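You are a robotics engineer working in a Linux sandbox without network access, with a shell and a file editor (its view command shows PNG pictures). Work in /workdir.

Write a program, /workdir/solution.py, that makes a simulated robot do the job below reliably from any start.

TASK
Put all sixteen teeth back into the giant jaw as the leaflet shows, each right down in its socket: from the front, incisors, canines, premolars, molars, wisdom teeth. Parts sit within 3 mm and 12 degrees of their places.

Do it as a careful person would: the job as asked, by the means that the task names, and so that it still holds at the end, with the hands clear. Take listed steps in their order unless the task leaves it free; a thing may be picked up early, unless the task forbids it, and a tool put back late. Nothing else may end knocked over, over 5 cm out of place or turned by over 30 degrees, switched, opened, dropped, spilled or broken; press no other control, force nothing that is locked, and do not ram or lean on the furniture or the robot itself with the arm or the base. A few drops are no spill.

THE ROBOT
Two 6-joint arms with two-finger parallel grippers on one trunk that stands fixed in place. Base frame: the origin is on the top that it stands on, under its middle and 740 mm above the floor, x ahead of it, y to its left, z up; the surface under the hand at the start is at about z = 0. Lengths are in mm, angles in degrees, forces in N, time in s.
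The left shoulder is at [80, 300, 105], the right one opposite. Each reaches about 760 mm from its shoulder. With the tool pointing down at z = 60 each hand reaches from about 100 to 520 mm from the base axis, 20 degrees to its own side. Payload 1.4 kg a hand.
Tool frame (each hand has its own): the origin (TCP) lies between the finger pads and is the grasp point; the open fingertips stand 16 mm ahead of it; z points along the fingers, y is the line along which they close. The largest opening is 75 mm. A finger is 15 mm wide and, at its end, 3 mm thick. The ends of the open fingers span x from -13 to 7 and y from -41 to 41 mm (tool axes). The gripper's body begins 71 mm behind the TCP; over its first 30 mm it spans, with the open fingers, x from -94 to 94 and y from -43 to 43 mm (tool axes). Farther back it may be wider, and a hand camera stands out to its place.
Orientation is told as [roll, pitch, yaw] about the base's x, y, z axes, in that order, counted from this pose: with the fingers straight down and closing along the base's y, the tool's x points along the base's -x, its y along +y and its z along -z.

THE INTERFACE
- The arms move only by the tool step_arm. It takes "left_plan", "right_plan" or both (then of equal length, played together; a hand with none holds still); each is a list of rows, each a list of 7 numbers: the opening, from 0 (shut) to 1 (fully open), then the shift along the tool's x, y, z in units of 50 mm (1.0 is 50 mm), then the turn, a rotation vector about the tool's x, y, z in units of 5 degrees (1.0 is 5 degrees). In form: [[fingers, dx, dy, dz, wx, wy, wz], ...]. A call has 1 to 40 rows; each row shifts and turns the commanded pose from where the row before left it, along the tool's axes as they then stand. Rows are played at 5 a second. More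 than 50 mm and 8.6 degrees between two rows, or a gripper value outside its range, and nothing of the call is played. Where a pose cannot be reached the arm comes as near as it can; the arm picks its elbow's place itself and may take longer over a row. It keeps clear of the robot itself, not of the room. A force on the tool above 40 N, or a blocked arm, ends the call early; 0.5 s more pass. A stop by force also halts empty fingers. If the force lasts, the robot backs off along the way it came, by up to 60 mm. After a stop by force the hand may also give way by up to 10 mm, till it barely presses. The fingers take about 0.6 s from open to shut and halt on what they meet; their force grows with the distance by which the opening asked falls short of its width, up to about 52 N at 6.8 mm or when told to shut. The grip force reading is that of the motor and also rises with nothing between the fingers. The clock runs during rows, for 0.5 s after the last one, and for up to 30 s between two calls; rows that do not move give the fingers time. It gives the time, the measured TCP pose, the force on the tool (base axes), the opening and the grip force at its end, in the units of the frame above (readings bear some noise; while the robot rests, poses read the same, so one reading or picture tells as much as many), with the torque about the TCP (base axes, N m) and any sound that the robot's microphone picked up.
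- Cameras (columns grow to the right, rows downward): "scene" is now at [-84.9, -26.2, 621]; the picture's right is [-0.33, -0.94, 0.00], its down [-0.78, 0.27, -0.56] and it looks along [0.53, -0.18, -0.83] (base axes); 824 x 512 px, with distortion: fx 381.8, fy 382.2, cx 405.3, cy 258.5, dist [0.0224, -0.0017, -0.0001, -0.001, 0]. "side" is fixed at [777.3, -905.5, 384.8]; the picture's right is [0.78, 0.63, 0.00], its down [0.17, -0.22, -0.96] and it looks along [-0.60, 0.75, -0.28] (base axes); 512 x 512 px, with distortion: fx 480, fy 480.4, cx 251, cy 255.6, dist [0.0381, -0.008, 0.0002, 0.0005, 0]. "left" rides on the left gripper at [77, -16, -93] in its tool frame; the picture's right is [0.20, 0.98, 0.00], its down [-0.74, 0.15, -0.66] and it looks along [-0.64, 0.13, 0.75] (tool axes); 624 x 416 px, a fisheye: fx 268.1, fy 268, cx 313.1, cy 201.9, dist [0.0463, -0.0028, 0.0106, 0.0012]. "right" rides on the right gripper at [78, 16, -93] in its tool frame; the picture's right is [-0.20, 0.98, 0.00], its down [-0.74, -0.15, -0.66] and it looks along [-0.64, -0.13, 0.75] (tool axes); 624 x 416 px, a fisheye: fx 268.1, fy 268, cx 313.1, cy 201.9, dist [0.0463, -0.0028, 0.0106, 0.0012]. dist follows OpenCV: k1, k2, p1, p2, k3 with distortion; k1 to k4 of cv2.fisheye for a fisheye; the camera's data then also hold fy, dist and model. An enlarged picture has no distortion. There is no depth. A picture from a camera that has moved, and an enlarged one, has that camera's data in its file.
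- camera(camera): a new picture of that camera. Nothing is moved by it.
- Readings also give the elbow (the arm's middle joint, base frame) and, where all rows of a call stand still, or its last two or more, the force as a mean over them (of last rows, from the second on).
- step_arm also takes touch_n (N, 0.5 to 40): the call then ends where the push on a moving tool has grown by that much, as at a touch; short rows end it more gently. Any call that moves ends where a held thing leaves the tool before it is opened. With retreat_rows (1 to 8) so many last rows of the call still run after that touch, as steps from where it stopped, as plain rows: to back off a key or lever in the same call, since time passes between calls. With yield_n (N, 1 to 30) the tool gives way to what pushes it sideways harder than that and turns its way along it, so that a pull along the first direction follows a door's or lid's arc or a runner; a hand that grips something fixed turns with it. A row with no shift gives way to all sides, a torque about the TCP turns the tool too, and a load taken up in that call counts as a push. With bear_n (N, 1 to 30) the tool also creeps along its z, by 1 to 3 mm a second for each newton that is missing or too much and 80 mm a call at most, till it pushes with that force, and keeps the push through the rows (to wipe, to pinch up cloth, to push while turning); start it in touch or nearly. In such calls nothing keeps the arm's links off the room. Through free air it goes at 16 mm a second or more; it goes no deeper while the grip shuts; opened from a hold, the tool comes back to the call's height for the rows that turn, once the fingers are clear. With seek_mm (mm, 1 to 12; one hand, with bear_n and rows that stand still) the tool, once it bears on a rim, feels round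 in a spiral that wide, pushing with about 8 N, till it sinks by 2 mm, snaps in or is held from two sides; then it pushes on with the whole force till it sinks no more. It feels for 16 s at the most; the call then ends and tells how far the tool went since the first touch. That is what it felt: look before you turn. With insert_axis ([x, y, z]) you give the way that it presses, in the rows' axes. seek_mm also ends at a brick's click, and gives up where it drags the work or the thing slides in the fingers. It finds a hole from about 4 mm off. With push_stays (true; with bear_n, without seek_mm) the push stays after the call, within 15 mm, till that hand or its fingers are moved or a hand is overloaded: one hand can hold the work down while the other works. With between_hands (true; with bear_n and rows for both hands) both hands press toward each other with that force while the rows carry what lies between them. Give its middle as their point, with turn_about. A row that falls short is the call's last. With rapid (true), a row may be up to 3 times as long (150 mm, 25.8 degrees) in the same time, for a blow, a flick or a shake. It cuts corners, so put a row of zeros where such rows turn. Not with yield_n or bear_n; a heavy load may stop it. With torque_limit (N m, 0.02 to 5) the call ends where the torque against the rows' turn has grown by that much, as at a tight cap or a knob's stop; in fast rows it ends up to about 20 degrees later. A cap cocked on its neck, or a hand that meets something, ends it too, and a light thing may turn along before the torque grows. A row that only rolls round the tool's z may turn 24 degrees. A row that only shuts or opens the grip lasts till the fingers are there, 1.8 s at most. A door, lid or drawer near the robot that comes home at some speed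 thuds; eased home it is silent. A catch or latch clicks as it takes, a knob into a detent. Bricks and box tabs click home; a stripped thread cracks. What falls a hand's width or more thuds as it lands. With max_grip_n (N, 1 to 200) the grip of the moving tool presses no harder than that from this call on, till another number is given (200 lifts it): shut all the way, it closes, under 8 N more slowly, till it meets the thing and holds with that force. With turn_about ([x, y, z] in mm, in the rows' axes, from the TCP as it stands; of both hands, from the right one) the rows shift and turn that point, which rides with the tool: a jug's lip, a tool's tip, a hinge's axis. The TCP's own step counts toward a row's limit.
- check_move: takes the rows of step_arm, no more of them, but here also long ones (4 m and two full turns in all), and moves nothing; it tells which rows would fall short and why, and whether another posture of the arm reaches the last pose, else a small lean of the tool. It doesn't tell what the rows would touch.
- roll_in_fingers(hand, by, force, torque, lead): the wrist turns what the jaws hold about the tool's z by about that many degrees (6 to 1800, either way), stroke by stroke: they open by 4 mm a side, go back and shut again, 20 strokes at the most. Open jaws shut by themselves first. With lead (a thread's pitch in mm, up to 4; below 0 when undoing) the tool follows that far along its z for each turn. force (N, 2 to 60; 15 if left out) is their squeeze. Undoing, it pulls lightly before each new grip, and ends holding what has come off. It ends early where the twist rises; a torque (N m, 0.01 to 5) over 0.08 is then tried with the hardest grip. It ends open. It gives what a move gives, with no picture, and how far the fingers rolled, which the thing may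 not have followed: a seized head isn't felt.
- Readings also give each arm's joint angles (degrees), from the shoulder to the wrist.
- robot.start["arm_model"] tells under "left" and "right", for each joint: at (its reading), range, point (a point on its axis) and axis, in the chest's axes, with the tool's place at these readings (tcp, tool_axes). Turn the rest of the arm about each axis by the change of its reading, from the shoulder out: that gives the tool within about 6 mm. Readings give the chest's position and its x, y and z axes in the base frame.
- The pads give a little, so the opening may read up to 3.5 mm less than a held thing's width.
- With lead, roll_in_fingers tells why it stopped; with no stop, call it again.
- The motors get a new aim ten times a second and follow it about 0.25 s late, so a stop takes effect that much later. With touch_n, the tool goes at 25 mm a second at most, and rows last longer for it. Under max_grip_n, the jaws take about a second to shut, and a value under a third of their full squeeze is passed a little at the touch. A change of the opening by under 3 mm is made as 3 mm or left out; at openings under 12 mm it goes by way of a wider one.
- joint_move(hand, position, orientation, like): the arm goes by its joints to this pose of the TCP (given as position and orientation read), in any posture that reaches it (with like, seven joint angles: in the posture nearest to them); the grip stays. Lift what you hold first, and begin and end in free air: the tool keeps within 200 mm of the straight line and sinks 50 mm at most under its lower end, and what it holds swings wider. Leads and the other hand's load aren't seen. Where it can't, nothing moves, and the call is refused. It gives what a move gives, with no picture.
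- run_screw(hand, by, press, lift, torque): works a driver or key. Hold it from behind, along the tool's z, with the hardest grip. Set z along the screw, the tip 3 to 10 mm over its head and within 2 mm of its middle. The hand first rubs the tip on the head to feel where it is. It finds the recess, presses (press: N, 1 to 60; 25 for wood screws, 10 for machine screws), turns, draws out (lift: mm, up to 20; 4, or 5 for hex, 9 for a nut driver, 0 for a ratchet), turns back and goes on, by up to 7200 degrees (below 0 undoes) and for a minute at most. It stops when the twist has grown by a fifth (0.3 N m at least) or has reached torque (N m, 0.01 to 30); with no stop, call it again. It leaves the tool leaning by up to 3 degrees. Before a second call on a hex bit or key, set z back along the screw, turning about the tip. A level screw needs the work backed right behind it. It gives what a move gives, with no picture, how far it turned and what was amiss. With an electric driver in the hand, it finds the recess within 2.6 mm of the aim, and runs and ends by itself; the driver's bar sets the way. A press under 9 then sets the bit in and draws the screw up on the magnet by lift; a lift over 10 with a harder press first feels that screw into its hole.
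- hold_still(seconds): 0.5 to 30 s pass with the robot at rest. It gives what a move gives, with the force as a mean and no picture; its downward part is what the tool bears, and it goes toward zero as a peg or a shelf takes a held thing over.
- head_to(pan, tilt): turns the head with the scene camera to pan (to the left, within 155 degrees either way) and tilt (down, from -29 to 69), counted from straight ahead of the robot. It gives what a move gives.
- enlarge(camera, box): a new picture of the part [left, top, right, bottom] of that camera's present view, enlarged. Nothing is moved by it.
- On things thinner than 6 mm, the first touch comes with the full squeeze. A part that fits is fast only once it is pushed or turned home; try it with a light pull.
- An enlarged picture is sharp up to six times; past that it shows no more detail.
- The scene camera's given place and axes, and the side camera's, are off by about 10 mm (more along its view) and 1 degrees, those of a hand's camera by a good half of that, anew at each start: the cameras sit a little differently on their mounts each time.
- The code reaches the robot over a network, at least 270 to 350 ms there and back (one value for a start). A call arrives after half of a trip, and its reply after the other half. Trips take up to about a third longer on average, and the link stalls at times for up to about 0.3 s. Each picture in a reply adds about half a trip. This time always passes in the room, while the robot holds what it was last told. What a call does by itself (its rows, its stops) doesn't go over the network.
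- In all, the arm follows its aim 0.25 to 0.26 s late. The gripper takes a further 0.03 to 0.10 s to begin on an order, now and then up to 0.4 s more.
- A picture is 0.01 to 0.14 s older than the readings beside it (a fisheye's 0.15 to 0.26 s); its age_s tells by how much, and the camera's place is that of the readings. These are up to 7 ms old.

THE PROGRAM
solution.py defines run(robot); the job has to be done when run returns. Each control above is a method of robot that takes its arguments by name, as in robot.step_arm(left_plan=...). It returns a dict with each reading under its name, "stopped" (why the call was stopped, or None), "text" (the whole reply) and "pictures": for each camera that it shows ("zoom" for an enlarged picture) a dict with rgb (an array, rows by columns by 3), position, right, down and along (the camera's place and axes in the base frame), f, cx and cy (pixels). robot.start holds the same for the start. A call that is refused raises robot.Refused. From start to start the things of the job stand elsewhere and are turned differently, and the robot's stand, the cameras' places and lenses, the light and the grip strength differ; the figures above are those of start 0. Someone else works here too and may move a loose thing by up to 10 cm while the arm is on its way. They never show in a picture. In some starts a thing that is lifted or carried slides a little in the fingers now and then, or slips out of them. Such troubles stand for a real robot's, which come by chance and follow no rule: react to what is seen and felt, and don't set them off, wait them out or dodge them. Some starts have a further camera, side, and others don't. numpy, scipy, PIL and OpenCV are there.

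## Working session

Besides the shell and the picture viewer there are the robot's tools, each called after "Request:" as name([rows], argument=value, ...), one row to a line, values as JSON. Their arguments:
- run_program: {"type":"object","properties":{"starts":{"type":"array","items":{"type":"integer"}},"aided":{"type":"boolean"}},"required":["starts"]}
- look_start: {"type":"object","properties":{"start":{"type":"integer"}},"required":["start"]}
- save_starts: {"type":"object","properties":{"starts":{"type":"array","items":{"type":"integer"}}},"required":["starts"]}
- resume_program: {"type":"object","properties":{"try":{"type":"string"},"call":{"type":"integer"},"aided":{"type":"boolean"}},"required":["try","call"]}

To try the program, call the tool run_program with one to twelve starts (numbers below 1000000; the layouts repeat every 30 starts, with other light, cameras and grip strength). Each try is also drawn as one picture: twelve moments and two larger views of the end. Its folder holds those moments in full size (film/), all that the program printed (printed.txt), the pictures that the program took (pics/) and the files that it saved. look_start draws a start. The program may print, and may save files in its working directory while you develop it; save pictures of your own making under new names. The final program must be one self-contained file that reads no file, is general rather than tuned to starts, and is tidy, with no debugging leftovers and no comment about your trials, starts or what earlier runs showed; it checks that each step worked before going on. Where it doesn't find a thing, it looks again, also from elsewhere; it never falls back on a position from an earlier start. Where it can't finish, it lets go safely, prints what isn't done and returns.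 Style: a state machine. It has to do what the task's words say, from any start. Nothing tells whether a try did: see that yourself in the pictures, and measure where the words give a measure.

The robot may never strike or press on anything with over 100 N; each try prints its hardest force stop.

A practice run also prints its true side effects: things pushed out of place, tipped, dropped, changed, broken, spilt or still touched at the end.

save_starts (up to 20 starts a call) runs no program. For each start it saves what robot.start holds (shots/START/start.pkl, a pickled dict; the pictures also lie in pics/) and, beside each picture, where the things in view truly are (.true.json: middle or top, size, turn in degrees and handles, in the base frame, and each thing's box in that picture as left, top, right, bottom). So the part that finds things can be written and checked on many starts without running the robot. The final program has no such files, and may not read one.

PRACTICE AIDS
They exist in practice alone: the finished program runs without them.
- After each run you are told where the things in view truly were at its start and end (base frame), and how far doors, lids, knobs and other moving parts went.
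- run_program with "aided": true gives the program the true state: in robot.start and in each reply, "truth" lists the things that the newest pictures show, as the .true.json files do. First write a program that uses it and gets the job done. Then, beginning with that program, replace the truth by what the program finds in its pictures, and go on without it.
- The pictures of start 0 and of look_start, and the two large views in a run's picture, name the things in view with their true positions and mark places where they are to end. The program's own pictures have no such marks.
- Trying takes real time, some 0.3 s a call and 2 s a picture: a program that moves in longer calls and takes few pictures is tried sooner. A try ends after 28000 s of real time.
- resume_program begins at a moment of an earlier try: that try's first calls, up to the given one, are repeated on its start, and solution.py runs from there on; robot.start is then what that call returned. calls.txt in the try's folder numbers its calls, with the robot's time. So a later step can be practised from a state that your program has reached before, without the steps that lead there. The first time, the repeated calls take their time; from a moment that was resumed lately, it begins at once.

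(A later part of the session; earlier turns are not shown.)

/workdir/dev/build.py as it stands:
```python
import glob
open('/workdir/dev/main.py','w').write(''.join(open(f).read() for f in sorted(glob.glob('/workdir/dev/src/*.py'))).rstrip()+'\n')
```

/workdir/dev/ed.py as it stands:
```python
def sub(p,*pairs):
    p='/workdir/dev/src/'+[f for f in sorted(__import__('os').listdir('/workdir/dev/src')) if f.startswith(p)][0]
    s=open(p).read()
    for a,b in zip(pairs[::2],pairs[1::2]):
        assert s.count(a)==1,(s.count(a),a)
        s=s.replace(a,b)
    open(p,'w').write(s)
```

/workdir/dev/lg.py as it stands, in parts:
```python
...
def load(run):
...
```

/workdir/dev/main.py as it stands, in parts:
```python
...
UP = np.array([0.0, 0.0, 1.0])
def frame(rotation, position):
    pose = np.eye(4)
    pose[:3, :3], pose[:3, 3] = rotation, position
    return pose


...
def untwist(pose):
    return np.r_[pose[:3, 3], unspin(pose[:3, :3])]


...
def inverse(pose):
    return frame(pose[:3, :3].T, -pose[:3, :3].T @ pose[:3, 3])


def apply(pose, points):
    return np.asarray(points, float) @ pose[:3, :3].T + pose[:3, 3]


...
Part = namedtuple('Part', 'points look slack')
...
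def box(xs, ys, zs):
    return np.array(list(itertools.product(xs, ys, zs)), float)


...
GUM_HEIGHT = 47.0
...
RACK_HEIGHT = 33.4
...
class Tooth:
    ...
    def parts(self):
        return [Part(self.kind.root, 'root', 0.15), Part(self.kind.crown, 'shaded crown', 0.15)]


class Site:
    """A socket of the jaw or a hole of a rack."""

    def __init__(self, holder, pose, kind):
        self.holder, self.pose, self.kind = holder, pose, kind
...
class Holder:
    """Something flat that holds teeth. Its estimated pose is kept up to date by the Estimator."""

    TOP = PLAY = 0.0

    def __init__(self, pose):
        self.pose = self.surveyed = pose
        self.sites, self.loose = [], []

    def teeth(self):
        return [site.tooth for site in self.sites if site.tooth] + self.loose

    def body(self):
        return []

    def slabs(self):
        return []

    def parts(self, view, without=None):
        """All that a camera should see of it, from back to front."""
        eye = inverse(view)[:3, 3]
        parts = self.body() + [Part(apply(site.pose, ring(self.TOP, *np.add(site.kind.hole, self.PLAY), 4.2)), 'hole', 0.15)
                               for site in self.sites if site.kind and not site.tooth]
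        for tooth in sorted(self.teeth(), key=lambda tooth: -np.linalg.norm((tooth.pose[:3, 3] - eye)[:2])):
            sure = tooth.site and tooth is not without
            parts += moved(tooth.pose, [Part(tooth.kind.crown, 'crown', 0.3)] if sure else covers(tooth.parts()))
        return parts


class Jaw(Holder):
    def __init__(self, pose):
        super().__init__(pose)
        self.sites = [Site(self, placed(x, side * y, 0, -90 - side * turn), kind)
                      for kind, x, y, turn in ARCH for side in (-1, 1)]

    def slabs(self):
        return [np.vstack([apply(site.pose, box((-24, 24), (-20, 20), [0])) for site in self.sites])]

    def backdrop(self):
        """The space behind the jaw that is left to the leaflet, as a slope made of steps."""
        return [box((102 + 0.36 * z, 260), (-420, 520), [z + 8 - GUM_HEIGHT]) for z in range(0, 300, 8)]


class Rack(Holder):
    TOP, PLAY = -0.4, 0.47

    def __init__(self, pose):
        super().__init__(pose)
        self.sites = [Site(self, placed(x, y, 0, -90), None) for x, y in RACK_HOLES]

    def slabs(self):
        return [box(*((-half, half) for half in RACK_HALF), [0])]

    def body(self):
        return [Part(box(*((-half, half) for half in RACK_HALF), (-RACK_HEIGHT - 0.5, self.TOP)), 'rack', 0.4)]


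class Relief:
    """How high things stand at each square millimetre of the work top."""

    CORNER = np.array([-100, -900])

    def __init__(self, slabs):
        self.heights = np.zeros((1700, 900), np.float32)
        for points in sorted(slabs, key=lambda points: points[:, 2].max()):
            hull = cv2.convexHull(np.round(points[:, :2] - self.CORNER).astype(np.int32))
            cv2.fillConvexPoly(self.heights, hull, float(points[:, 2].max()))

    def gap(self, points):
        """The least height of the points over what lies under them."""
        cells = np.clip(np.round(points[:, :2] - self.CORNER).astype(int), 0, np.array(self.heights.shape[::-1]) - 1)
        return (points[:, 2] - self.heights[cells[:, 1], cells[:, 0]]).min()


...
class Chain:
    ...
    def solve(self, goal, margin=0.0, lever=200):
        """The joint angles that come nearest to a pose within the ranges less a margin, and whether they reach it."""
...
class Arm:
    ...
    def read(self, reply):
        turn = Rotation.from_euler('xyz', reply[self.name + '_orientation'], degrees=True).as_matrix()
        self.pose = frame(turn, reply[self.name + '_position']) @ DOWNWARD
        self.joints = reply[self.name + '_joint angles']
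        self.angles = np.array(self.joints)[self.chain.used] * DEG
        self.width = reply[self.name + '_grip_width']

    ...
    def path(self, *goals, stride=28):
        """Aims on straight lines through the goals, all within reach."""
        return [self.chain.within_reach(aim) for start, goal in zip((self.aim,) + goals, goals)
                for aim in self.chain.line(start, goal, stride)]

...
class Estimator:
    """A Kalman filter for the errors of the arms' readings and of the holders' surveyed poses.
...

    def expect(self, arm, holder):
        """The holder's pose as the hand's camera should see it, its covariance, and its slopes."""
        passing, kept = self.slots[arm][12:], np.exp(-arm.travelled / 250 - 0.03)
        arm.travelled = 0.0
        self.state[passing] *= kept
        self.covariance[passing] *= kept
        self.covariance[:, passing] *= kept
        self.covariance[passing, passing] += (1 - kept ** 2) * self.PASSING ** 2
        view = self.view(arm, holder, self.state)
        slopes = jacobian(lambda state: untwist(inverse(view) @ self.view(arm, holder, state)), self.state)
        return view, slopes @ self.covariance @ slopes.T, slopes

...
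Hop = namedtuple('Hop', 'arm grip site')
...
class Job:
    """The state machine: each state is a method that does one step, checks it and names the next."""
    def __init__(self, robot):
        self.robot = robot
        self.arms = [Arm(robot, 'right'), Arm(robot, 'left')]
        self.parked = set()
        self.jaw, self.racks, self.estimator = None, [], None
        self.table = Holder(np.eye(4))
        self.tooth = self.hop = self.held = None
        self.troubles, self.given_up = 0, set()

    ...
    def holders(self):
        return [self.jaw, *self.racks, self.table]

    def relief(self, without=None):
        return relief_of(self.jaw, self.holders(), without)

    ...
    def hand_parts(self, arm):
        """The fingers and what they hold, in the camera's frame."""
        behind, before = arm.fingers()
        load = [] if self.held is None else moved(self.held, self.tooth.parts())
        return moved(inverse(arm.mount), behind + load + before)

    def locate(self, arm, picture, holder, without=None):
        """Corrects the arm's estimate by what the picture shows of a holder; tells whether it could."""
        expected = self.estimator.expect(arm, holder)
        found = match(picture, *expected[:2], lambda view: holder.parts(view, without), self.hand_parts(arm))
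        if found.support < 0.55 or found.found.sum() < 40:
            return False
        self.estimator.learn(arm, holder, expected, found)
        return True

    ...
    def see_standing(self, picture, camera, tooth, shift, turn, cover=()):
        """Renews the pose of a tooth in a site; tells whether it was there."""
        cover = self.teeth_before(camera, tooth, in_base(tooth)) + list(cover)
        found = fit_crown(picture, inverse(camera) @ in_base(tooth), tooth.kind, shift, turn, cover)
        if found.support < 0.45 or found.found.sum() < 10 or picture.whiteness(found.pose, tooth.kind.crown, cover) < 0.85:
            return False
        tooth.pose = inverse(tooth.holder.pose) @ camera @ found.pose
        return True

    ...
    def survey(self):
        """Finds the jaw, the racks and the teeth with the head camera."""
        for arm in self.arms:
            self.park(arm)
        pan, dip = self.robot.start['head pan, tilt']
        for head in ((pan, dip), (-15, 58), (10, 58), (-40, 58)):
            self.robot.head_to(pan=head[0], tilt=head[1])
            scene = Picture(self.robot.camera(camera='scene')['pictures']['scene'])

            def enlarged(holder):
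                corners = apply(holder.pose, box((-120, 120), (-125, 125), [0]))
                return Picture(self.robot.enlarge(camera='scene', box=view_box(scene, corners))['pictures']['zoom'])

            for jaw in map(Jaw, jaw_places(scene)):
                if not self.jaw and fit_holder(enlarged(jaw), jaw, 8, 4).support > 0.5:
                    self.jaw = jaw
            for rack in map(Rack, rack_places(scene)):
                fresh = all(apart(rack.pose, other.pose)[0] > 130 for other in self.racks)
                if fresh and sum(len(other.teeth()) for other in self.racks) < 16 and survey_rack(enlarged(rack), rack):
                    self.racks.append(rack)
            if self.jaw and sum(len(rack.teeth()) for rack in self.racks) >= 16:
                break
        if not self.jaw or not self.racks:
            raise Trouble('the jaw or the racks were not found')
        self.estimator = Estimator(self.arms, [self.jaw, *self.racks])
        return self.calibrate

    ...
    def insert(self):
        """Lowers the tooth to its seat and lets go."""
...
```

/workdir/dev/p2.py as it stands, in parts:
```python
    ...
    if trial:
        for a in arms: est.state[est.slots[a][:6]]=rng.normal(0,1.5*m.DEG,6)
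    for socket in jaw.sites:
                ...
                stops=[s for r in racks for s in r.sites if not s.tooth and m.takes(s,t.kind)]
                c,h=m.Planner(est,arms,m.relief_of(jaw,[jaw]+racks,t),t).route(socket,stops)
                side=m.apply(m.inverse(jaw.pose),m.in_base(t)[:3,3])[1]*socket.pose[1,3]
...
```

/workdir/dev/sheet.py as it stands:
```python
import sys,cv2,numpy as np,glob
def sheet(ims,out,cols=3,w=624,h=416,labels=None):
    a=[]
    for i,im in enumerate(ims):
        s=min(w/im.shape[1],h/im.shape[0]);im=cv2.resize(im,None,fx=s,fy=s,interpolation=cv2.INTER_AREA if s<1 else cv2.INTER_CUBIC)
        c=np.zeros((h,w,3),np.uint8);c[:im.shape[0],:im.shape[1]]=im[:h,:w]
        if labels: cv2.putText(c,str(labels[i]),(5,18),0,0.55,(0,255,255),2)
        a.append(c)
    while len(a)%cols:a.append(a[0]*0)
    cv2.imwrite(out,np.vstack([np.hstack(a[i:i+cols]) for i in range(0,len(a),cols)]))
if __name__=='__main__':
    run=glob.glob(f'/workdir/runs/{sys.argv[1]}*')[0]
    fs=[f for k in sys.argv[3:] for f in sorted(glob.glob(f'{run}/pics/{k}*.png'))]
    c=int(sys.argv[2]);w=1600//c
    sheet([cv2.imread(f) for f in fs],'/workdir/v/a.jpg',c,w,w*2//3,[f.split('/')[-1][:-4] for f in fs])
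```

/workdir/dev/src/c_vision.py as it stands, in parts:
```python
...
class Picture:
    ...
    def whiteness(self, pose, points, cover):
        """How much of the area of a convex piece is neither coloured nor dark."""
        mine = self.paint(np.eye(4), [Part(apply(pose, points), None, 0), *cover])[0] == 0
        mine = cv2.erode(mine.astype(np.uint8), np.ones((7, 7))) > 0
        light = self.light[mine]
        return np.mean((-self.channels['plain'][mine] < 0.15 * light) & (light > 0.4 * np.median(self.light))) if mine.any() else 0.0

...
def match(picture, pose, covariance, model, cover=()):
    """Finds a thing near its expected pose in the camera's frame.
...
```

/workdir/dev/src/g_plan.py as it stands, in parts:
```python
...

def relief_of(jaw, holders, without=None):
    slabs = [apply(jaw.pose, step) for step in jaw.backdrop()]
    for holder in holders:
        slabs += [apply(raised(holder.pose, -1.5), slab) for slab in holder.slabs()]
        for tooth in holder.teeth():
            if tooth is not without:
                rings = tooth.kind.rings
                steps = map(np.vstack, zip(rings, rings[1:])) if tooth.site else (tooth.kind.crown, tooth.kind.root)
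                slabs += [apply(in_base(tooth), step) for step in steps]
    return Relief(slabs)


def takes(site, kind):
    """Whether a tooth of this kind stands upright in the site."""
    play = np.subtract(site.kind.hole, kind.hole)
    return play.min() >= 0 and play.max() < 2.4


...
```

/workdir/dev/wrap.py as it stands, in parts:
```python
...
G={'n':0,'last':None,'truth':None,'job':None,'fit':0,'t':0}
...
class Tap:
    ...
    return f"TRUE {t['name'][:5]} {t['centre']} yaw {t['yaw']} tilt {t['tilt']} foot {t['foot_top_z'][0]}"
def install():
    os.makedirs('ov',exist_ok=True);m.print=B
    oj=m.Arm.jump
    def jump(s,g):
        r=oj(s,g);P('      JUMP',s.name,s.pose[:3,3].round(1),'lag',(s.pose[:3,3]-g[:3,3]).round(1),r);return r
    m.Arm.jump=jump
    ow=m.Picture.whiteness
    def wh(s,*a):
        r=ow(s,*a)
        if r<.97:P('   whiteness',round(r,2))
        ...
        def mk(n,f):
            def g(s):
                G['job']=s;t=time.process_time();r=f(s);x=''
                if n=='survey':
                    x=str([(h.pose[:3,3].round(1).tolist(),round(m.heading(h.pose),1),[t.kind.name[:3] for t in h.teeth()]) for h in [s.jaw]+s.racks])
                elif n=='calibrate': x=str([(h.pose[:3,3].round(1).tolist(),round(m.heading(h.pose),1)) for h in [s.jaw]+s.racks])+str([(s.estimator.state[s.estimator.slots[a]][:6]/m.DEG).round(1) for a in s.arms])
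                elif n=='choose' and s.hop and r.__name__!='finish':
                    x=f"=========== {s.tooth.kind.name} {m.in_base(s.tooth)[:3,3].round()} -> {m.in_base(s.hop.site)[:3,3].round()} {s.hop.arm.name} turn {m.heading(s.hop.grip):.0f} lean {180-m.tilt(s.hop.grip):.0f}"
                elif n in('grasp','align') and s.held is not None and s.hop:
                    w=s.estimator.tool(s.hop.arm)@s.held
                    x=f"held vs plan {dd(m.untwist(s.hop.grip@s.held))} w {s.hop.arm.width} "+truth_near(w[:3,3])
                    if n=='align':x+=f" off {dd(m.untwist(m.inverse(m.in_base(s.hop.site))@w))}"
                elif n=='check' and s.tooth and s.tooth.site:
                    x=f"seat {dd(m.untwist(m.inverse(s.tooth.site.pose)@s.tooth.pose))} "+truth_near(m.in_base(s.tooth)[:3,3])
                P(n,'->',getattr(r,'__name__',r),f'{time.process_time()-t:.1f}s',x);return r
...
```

View /workdir/v/a.jpg

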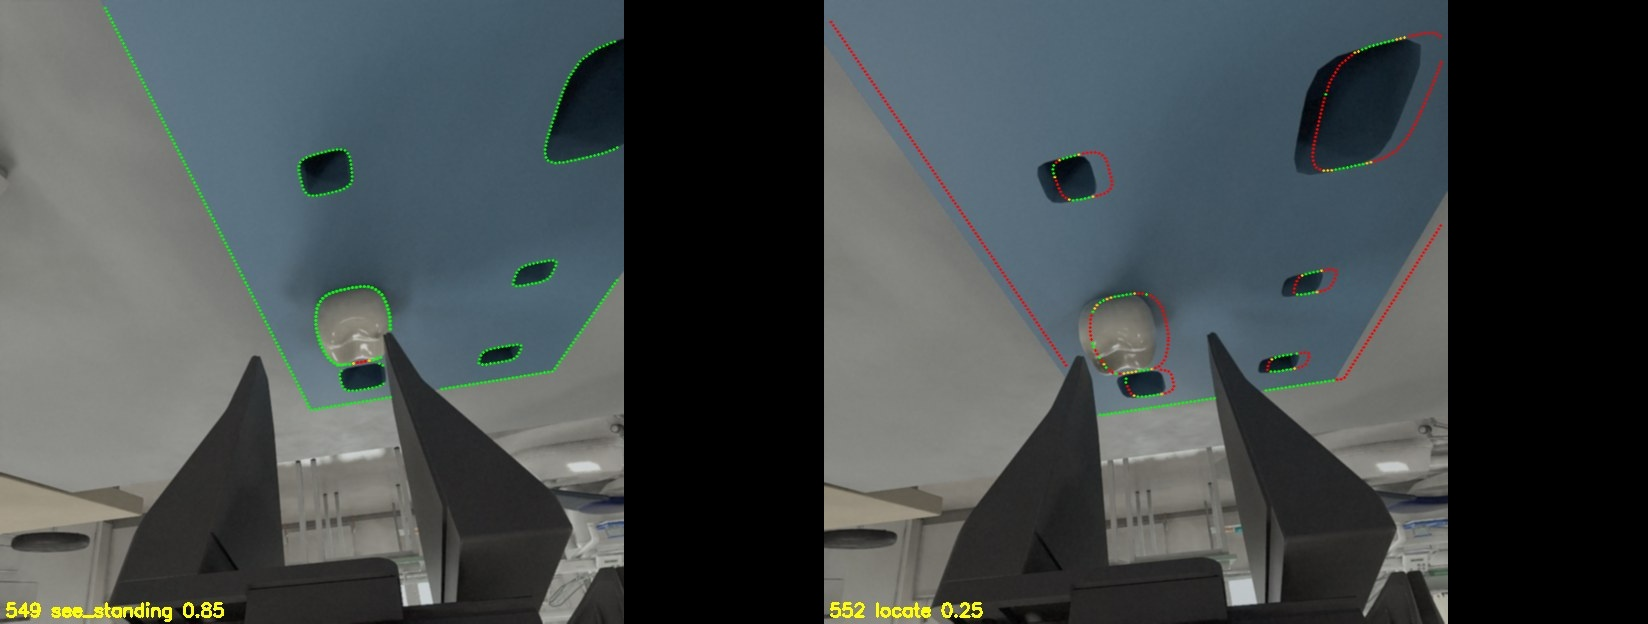

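```bash
cd /workdir/dev; cat > e1.py <<'E'
from ed import sub
sub('c','''        return np.mean((-self.channels['plain'][mine] < 0.15 * light) & (light > 0.4 * np.median(self.light))) if mine.any() else 0.0''',
'''        white = (-self.channels['plain'][mine] < 0.25 * light) & (light > 0.4 * np.median(self.light))
        return white.sum() / max(white.size, 1)''')
sub('d','''    TOP = PLAY = 0.0
''','''    HEIGHT = TOP = PLAY = 0.0
''','''class Jaw(Holder):
    def __init__''','''class Jaw(Holder):
    HEIGHT = GUM_HEIGHT

    def __init__''','''        return [np.vstack([apply(site.pose, box((-24, 24), (-20, 20), [0])) for site in self.sites])]

    def backdrop(self):
        """The space behind the jaw that is left to the leaflet, as a slope made of steps."""
        return [box((102 + 0.36 * z, 260), (-420, 520), [z + 8 - GUM_HEIGHT]) for z in range(0, 300, 8)]
''','''        """The gum, and behind it the space that is left to the leaflet, as a slope made of steps."""
        return ([np.vstack([apply(site.pose, box((-24, 24), (-20, 20), [0])) for site in self.sites])]
                + [box((102 + 0.36 * z, 260), (-420, 520), [z + 9.5 - GUM_HEIGHT]) for z in range(0, 300, 8)])
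''','''    TOP, PLAY = -0.4, 0.47''','''    HEIGHT, TOP, PLAY = RACK_HEIGHT, -0.4, 0.47''',
'''    """How high things stand at each square millimetre of the work top."""

    CORNER = np.array([-100, -900])

    def __init__(self, slabs):
        self.heights = np.zeros((1700, 900), np.float32)
        for points in sorted(slabs, key=lambda points: points[:, 2].max()):
            hull = cv2.convexHull(np.round(points[:, :2] - self.CORNER).astype(np.int32))
            cv2.fillConvexPoly(self.heights, hull, float(points[:, 2].max()))

    def gap(self, points):
        """The least height of the points over what lies under them."""
        cells = np.clip(np.round(points[:, :2] - self.CORNER).astype(int), 0, np.array(self.heights.shape[::-1]) - 1)
        return (points[:, 2] - self.heights[cells[:, 1], cells[:, 0]]).min()
''','''    """How high things stand at each square millimetre round the holders, in each one's own frame."""

    HALF = 550

    def __init__(self, holders, without=None):
        self.maps = []
        for holder in holders:
            slabs = [slab - 1.5 * UP for slab in holder.slabs()]
            slabs += [slab for tooth in holder.teeth() if tooth is not without for slab in tooth.slabs()]
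            heights = np.full((2 * self.HALF + 1,) * 2, -np.inf, np.float32)
            for points in sorted(slabs, key=lambda points: points[:, 2].max()):
                hull = cv2.convexHull(np.round(points[:, :2] + self.HALF).astype(np.int32))
                cv2.fillConvexPoly(heights, hull, float(points[:, 2].max()))
            self.maps.append((holder, heights))

    def gap(self, points):
        """The least height of the points over what lies under them, the table included."""
        gaps, floors = [], []
        for holder, heights in self.maps:
            local = apply(inverse(holder.pose), points)
            cells = np.clip(np.round(local[:, :2]).astype(int) + self.HALF, 0, 2 * self.HALF)
            gaps.append((local[:, 2] - heights[cells[:, 1], cells[:, 0]]).min())
            floors.append((np.linalg.norm(local[local[:, 2].argmin(), :2]), local[:, 2].min() + holder.HEIGHT))
        return min(*gaps, min(floors)[1])
''','''Part(self.kind.crown, 'shaded crown', 0.15)]
''','''Part(self.kind.crown, 'shaded crown', 0.15)]

    def slabs(self):
        rings = self.kind.rings
        pieces = map(np.vstack, zip(rings, rings[1:])) if self.site else (self.kind.crown, self.kind.root)
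        return [apply(self.pose, piece) for piece in pieces]
''')
s=open('src/g_plan.py').read();a=s.index('def relief_of');b=s.index('def takes');open('src/g_plan.py','w').write(s[:a]+s[b:])
sub('e','''    def expect(self, arm, holder):
        """The holder's pose as the hand's camera should see it, its covariance, and its slopes."""
''','''    def expect(self, arm, holder, doubt=0.0):
        """The holder's pose as the hand's camera should see it, its covariance, and its slopes."""
''','(1 - kept ** 2) * self.PASSING ** 2','(1 - kept ** 2 + doubt ** 2) * self.PASSING ** 2')
sub('h','''        self.table = Holder(np.eye(4))
''','','[self.jaw, *self.racks, self.table]','[self.jaw, *self.racks]','relief_of(self.jaw, self.holders(), without)','Relief(self.holders(), without)',
'''        expected = self.estimator.expect(arm, holder)
        found = match(picture, *expected[:2], lambda view: holder.parts(view, without), self.hand_parts(arm))
        if found.support < 0.55''','''        for doubt in (0, 5):
            expected = view, covariance, _ = self.estimator.expect(arm, holder, doubt)
            found = match(picture, view, covariance, lambda view: holder.parts(view, without), self.hand_parts(arm))
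            change = untwist(inverse(view) @ found.pose)
            if found.support > 0.7 and change @ np.linalg.solve(covariance, change) < 20:
                break
        if found.support < 0.55''','''        if found.support < 0.45 or found.found.sum() < 10 or picture.whiteness(found.pose, tooth.kind.crown, cover) < 0.85:
            return False''','''        if found.support < 0.45 or found.found.sum() < 10:
            return False
        if found.support < 0.75 and picture.whiteness(found.pose, tooth.kind.crown, cover) < 0.75:
            return False''')
E
python e1.py && python build.py && sed -i 's/m.relief_of(jaw,\[jaw\]+racks,t)/m.Relief([jaw]+racks,t)/' p2.py && sed -i 's/        for a in arms: est.state\[est.slots\[a\]\[:6\]\]=rng.normal(0,1.5\*m.DEG,6)/&\n        for h in [jaw]+racks: h.pose=h.pose@m.twist(np.r_[0,0,0,rng.normal(0,.7*m.DEG,2),0])/' p2.py && python p2.py
```

```text
r10:1.0 r15:1.1 r10:1.0 r15:1.2 r10:1.0 r10:1.0 r10:1.0 r10:1.0 r10:1.0 *l10:2.1 r10:1.0 r10:1.0 r10:1.0 r10:1.0 *l10:2.1 r10:1.0 r15:1.1 r25:1.9 6
r10:1.0 l15:1.2 r10:1.0 l15:1.2 r10:1.0 r10:1.0 r10:1.0 r10:1.0 r10:1.0 *l10:2.1 r10:1.0 r10:1.0 r10:1.0 r10:1.0 l15:2.1 r15:1.1 r25:1.9 6
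r10:1.0 r15:1.3 r10:1.0 l15:1.3 r10:1.0 r10:1.0 r10:1.0 r10:1.0 r10:1.0 *l10:2.1 r10:1.0 r10:1.0 r10:1.0 r10:1.0 *l10:2.1 r10:1.0 r15:1.1 r25:1.9 6
r10:1.0 r15:1.1 r10:1.0 r15:1.1 r10:1.0 r10:1.0 r10:1.0 r10:1.0 r10:1.0 r25:1.9 r10:1.0 r10:1.0 r10:1.0 *l10:2.1 r10:1.0 r15:1.1 r25:1.9 6
r10:1.0 r15:1.2 r10:1.0 l15:1.3 r10:1.0 r10:1.0 r10:1.0 r10:1.0 r10:1.0 *l10:2.1 r10:1.0 r10:1.0 r10:1.0 r10:1.0 *l10:2.1 r10:1.0 r15:1.1 r25:1.9 6
r10:1.0 r15:1.1 r10:1.0 l15:1.2 r10:1.0 r10:1.0 r10:1.0 r10:1.0 r10:1.0 *l10:2.1 r10:1.0 r10:1.0 r10:1.0 r10:1.0 *l10:2.1 r10:1.0 r15:1.1 r25:1.9 6
r10:1.0 r15:1.1 r10:1.0 r15:1.1 r10:1.0 r10:1.0 r10:1.0 r10:1.0 r10:1.0 r25:1.9 r10:1.0 r10:1.0 r10:1.0 *l10:2.1 r10:1.0 r15:1.1 r25:1.9 6
r10:1.0 l15:1.2 r10:1.0 l15:1.2 r10:1.0 r10:1.0 r10:1.0 r10:1.0 r10:1.0 *l10:2.1 r10:1.0 r10:1.0 r10:1.0 r10:1.0 *l10:2.1 r10:1.0 r15:1.1 r25:1.9 7
r10:1.0 l15:1.2 r10:1.0 l15:1.2 r10:1.0 r10:1.0 r10:1.0 r10:1.0 r10:1.0 *l10:2.1 r10:1.0 r10:1.0 r10:1.0 r10:1.0 *l10:2.1 r10:1.0 r15:1.1 r25:1.9 7
r10:1.0 r15:1.2 r10:1.0 l15:1.2 r10:1.0 r10:1.0 r10:1.0 r10:1.0 r10:1.0 *l10:2.1 r10:1.0 r10:1.0 r10:1.0 r10:1.0 l15:1.9 r15:1.1 r25:1.9 7
r10:1.0 r15:1.1 r10:1.0 r15:1.1 r10:1.0 r10:1.0 r10:1.0 r10:1.0 r10:1.0 *l10:2.1 r10:1.0 r10:1.0 r10:1.0 r10:1.0 l15:2.1 r15:1.1 r25:1.9 6
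r10:1.0 r15:1.1 r10:1.0 r15:1.1 r10:1.0 r10:1.0 r10:1.0 r10:1.0 r10:1.0 r25:1.9 r10:1.0 r10:1.0 r10:1.0 l15:2.0 r15:1.1 r25:1.9 6
```

```bash
cd /workdir/dev; python - <<'E'
s=open('wrap.py').read()
s=s.replace("def install():\n","""class Pk(pickle.Pickler):
    def persistent_id(s,o): return 'robot' if isinstance(o,Tap) else 'kind:'+o.name if isinstance(o,m.Kind) else None
def snap(job,name):
    os.makedirs('state',exist_ok=True)
    with open(f"state/{G['n']:04d}_{name}.pkl",'wb') as f: Pk(f).dump(job)
def install():
""")
s=s.replace("G['job']=s;t=time.process_time();","G['job']=s;snap(s,n);t=time.process_time();")
open('wrap.py','w').write(s)
open('dbg.py','a').write('''
def loadstate(path,robot=None):
    class U(pickle.Unpickler):
        def persistent_load(s,p): return robot if p=='robot' else next(k for k in m.KINDS if 'kind:'+k.name==p)
    return U(open(sorted(glob.glob(path))[-1],'rb')).load()
''')
E
python -c "
import sys;sys.argv=['x']
import os;os.chdir('/tmp');sys.path.insert(0,'/workdir/dev')
import wrap,pickle
from dbg import *
class R: start=pickle.load(open('/workdir/shots/0/start.pkl','rb'));Refused=Exception
j=m.Job(wrap.Tap(R));j.jaw=m.Jaw(np.eye(4));j.estimator=m.Estimator(j.arms,[j.jaw]);j.hop=m.Hop(j.arms[0],np.eye(4),j.jaw.sites[0]);wrap.snap(j,'x');print(loadstate('/tmp/state/*').jaw.sites[0].kind is m.INCISOR)"; du -sh ../runs; df -h /workdir | tail -1
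```

```text
True
1.3G	../runs
/dev/vda        252G  2.8G   79G   4% /
```

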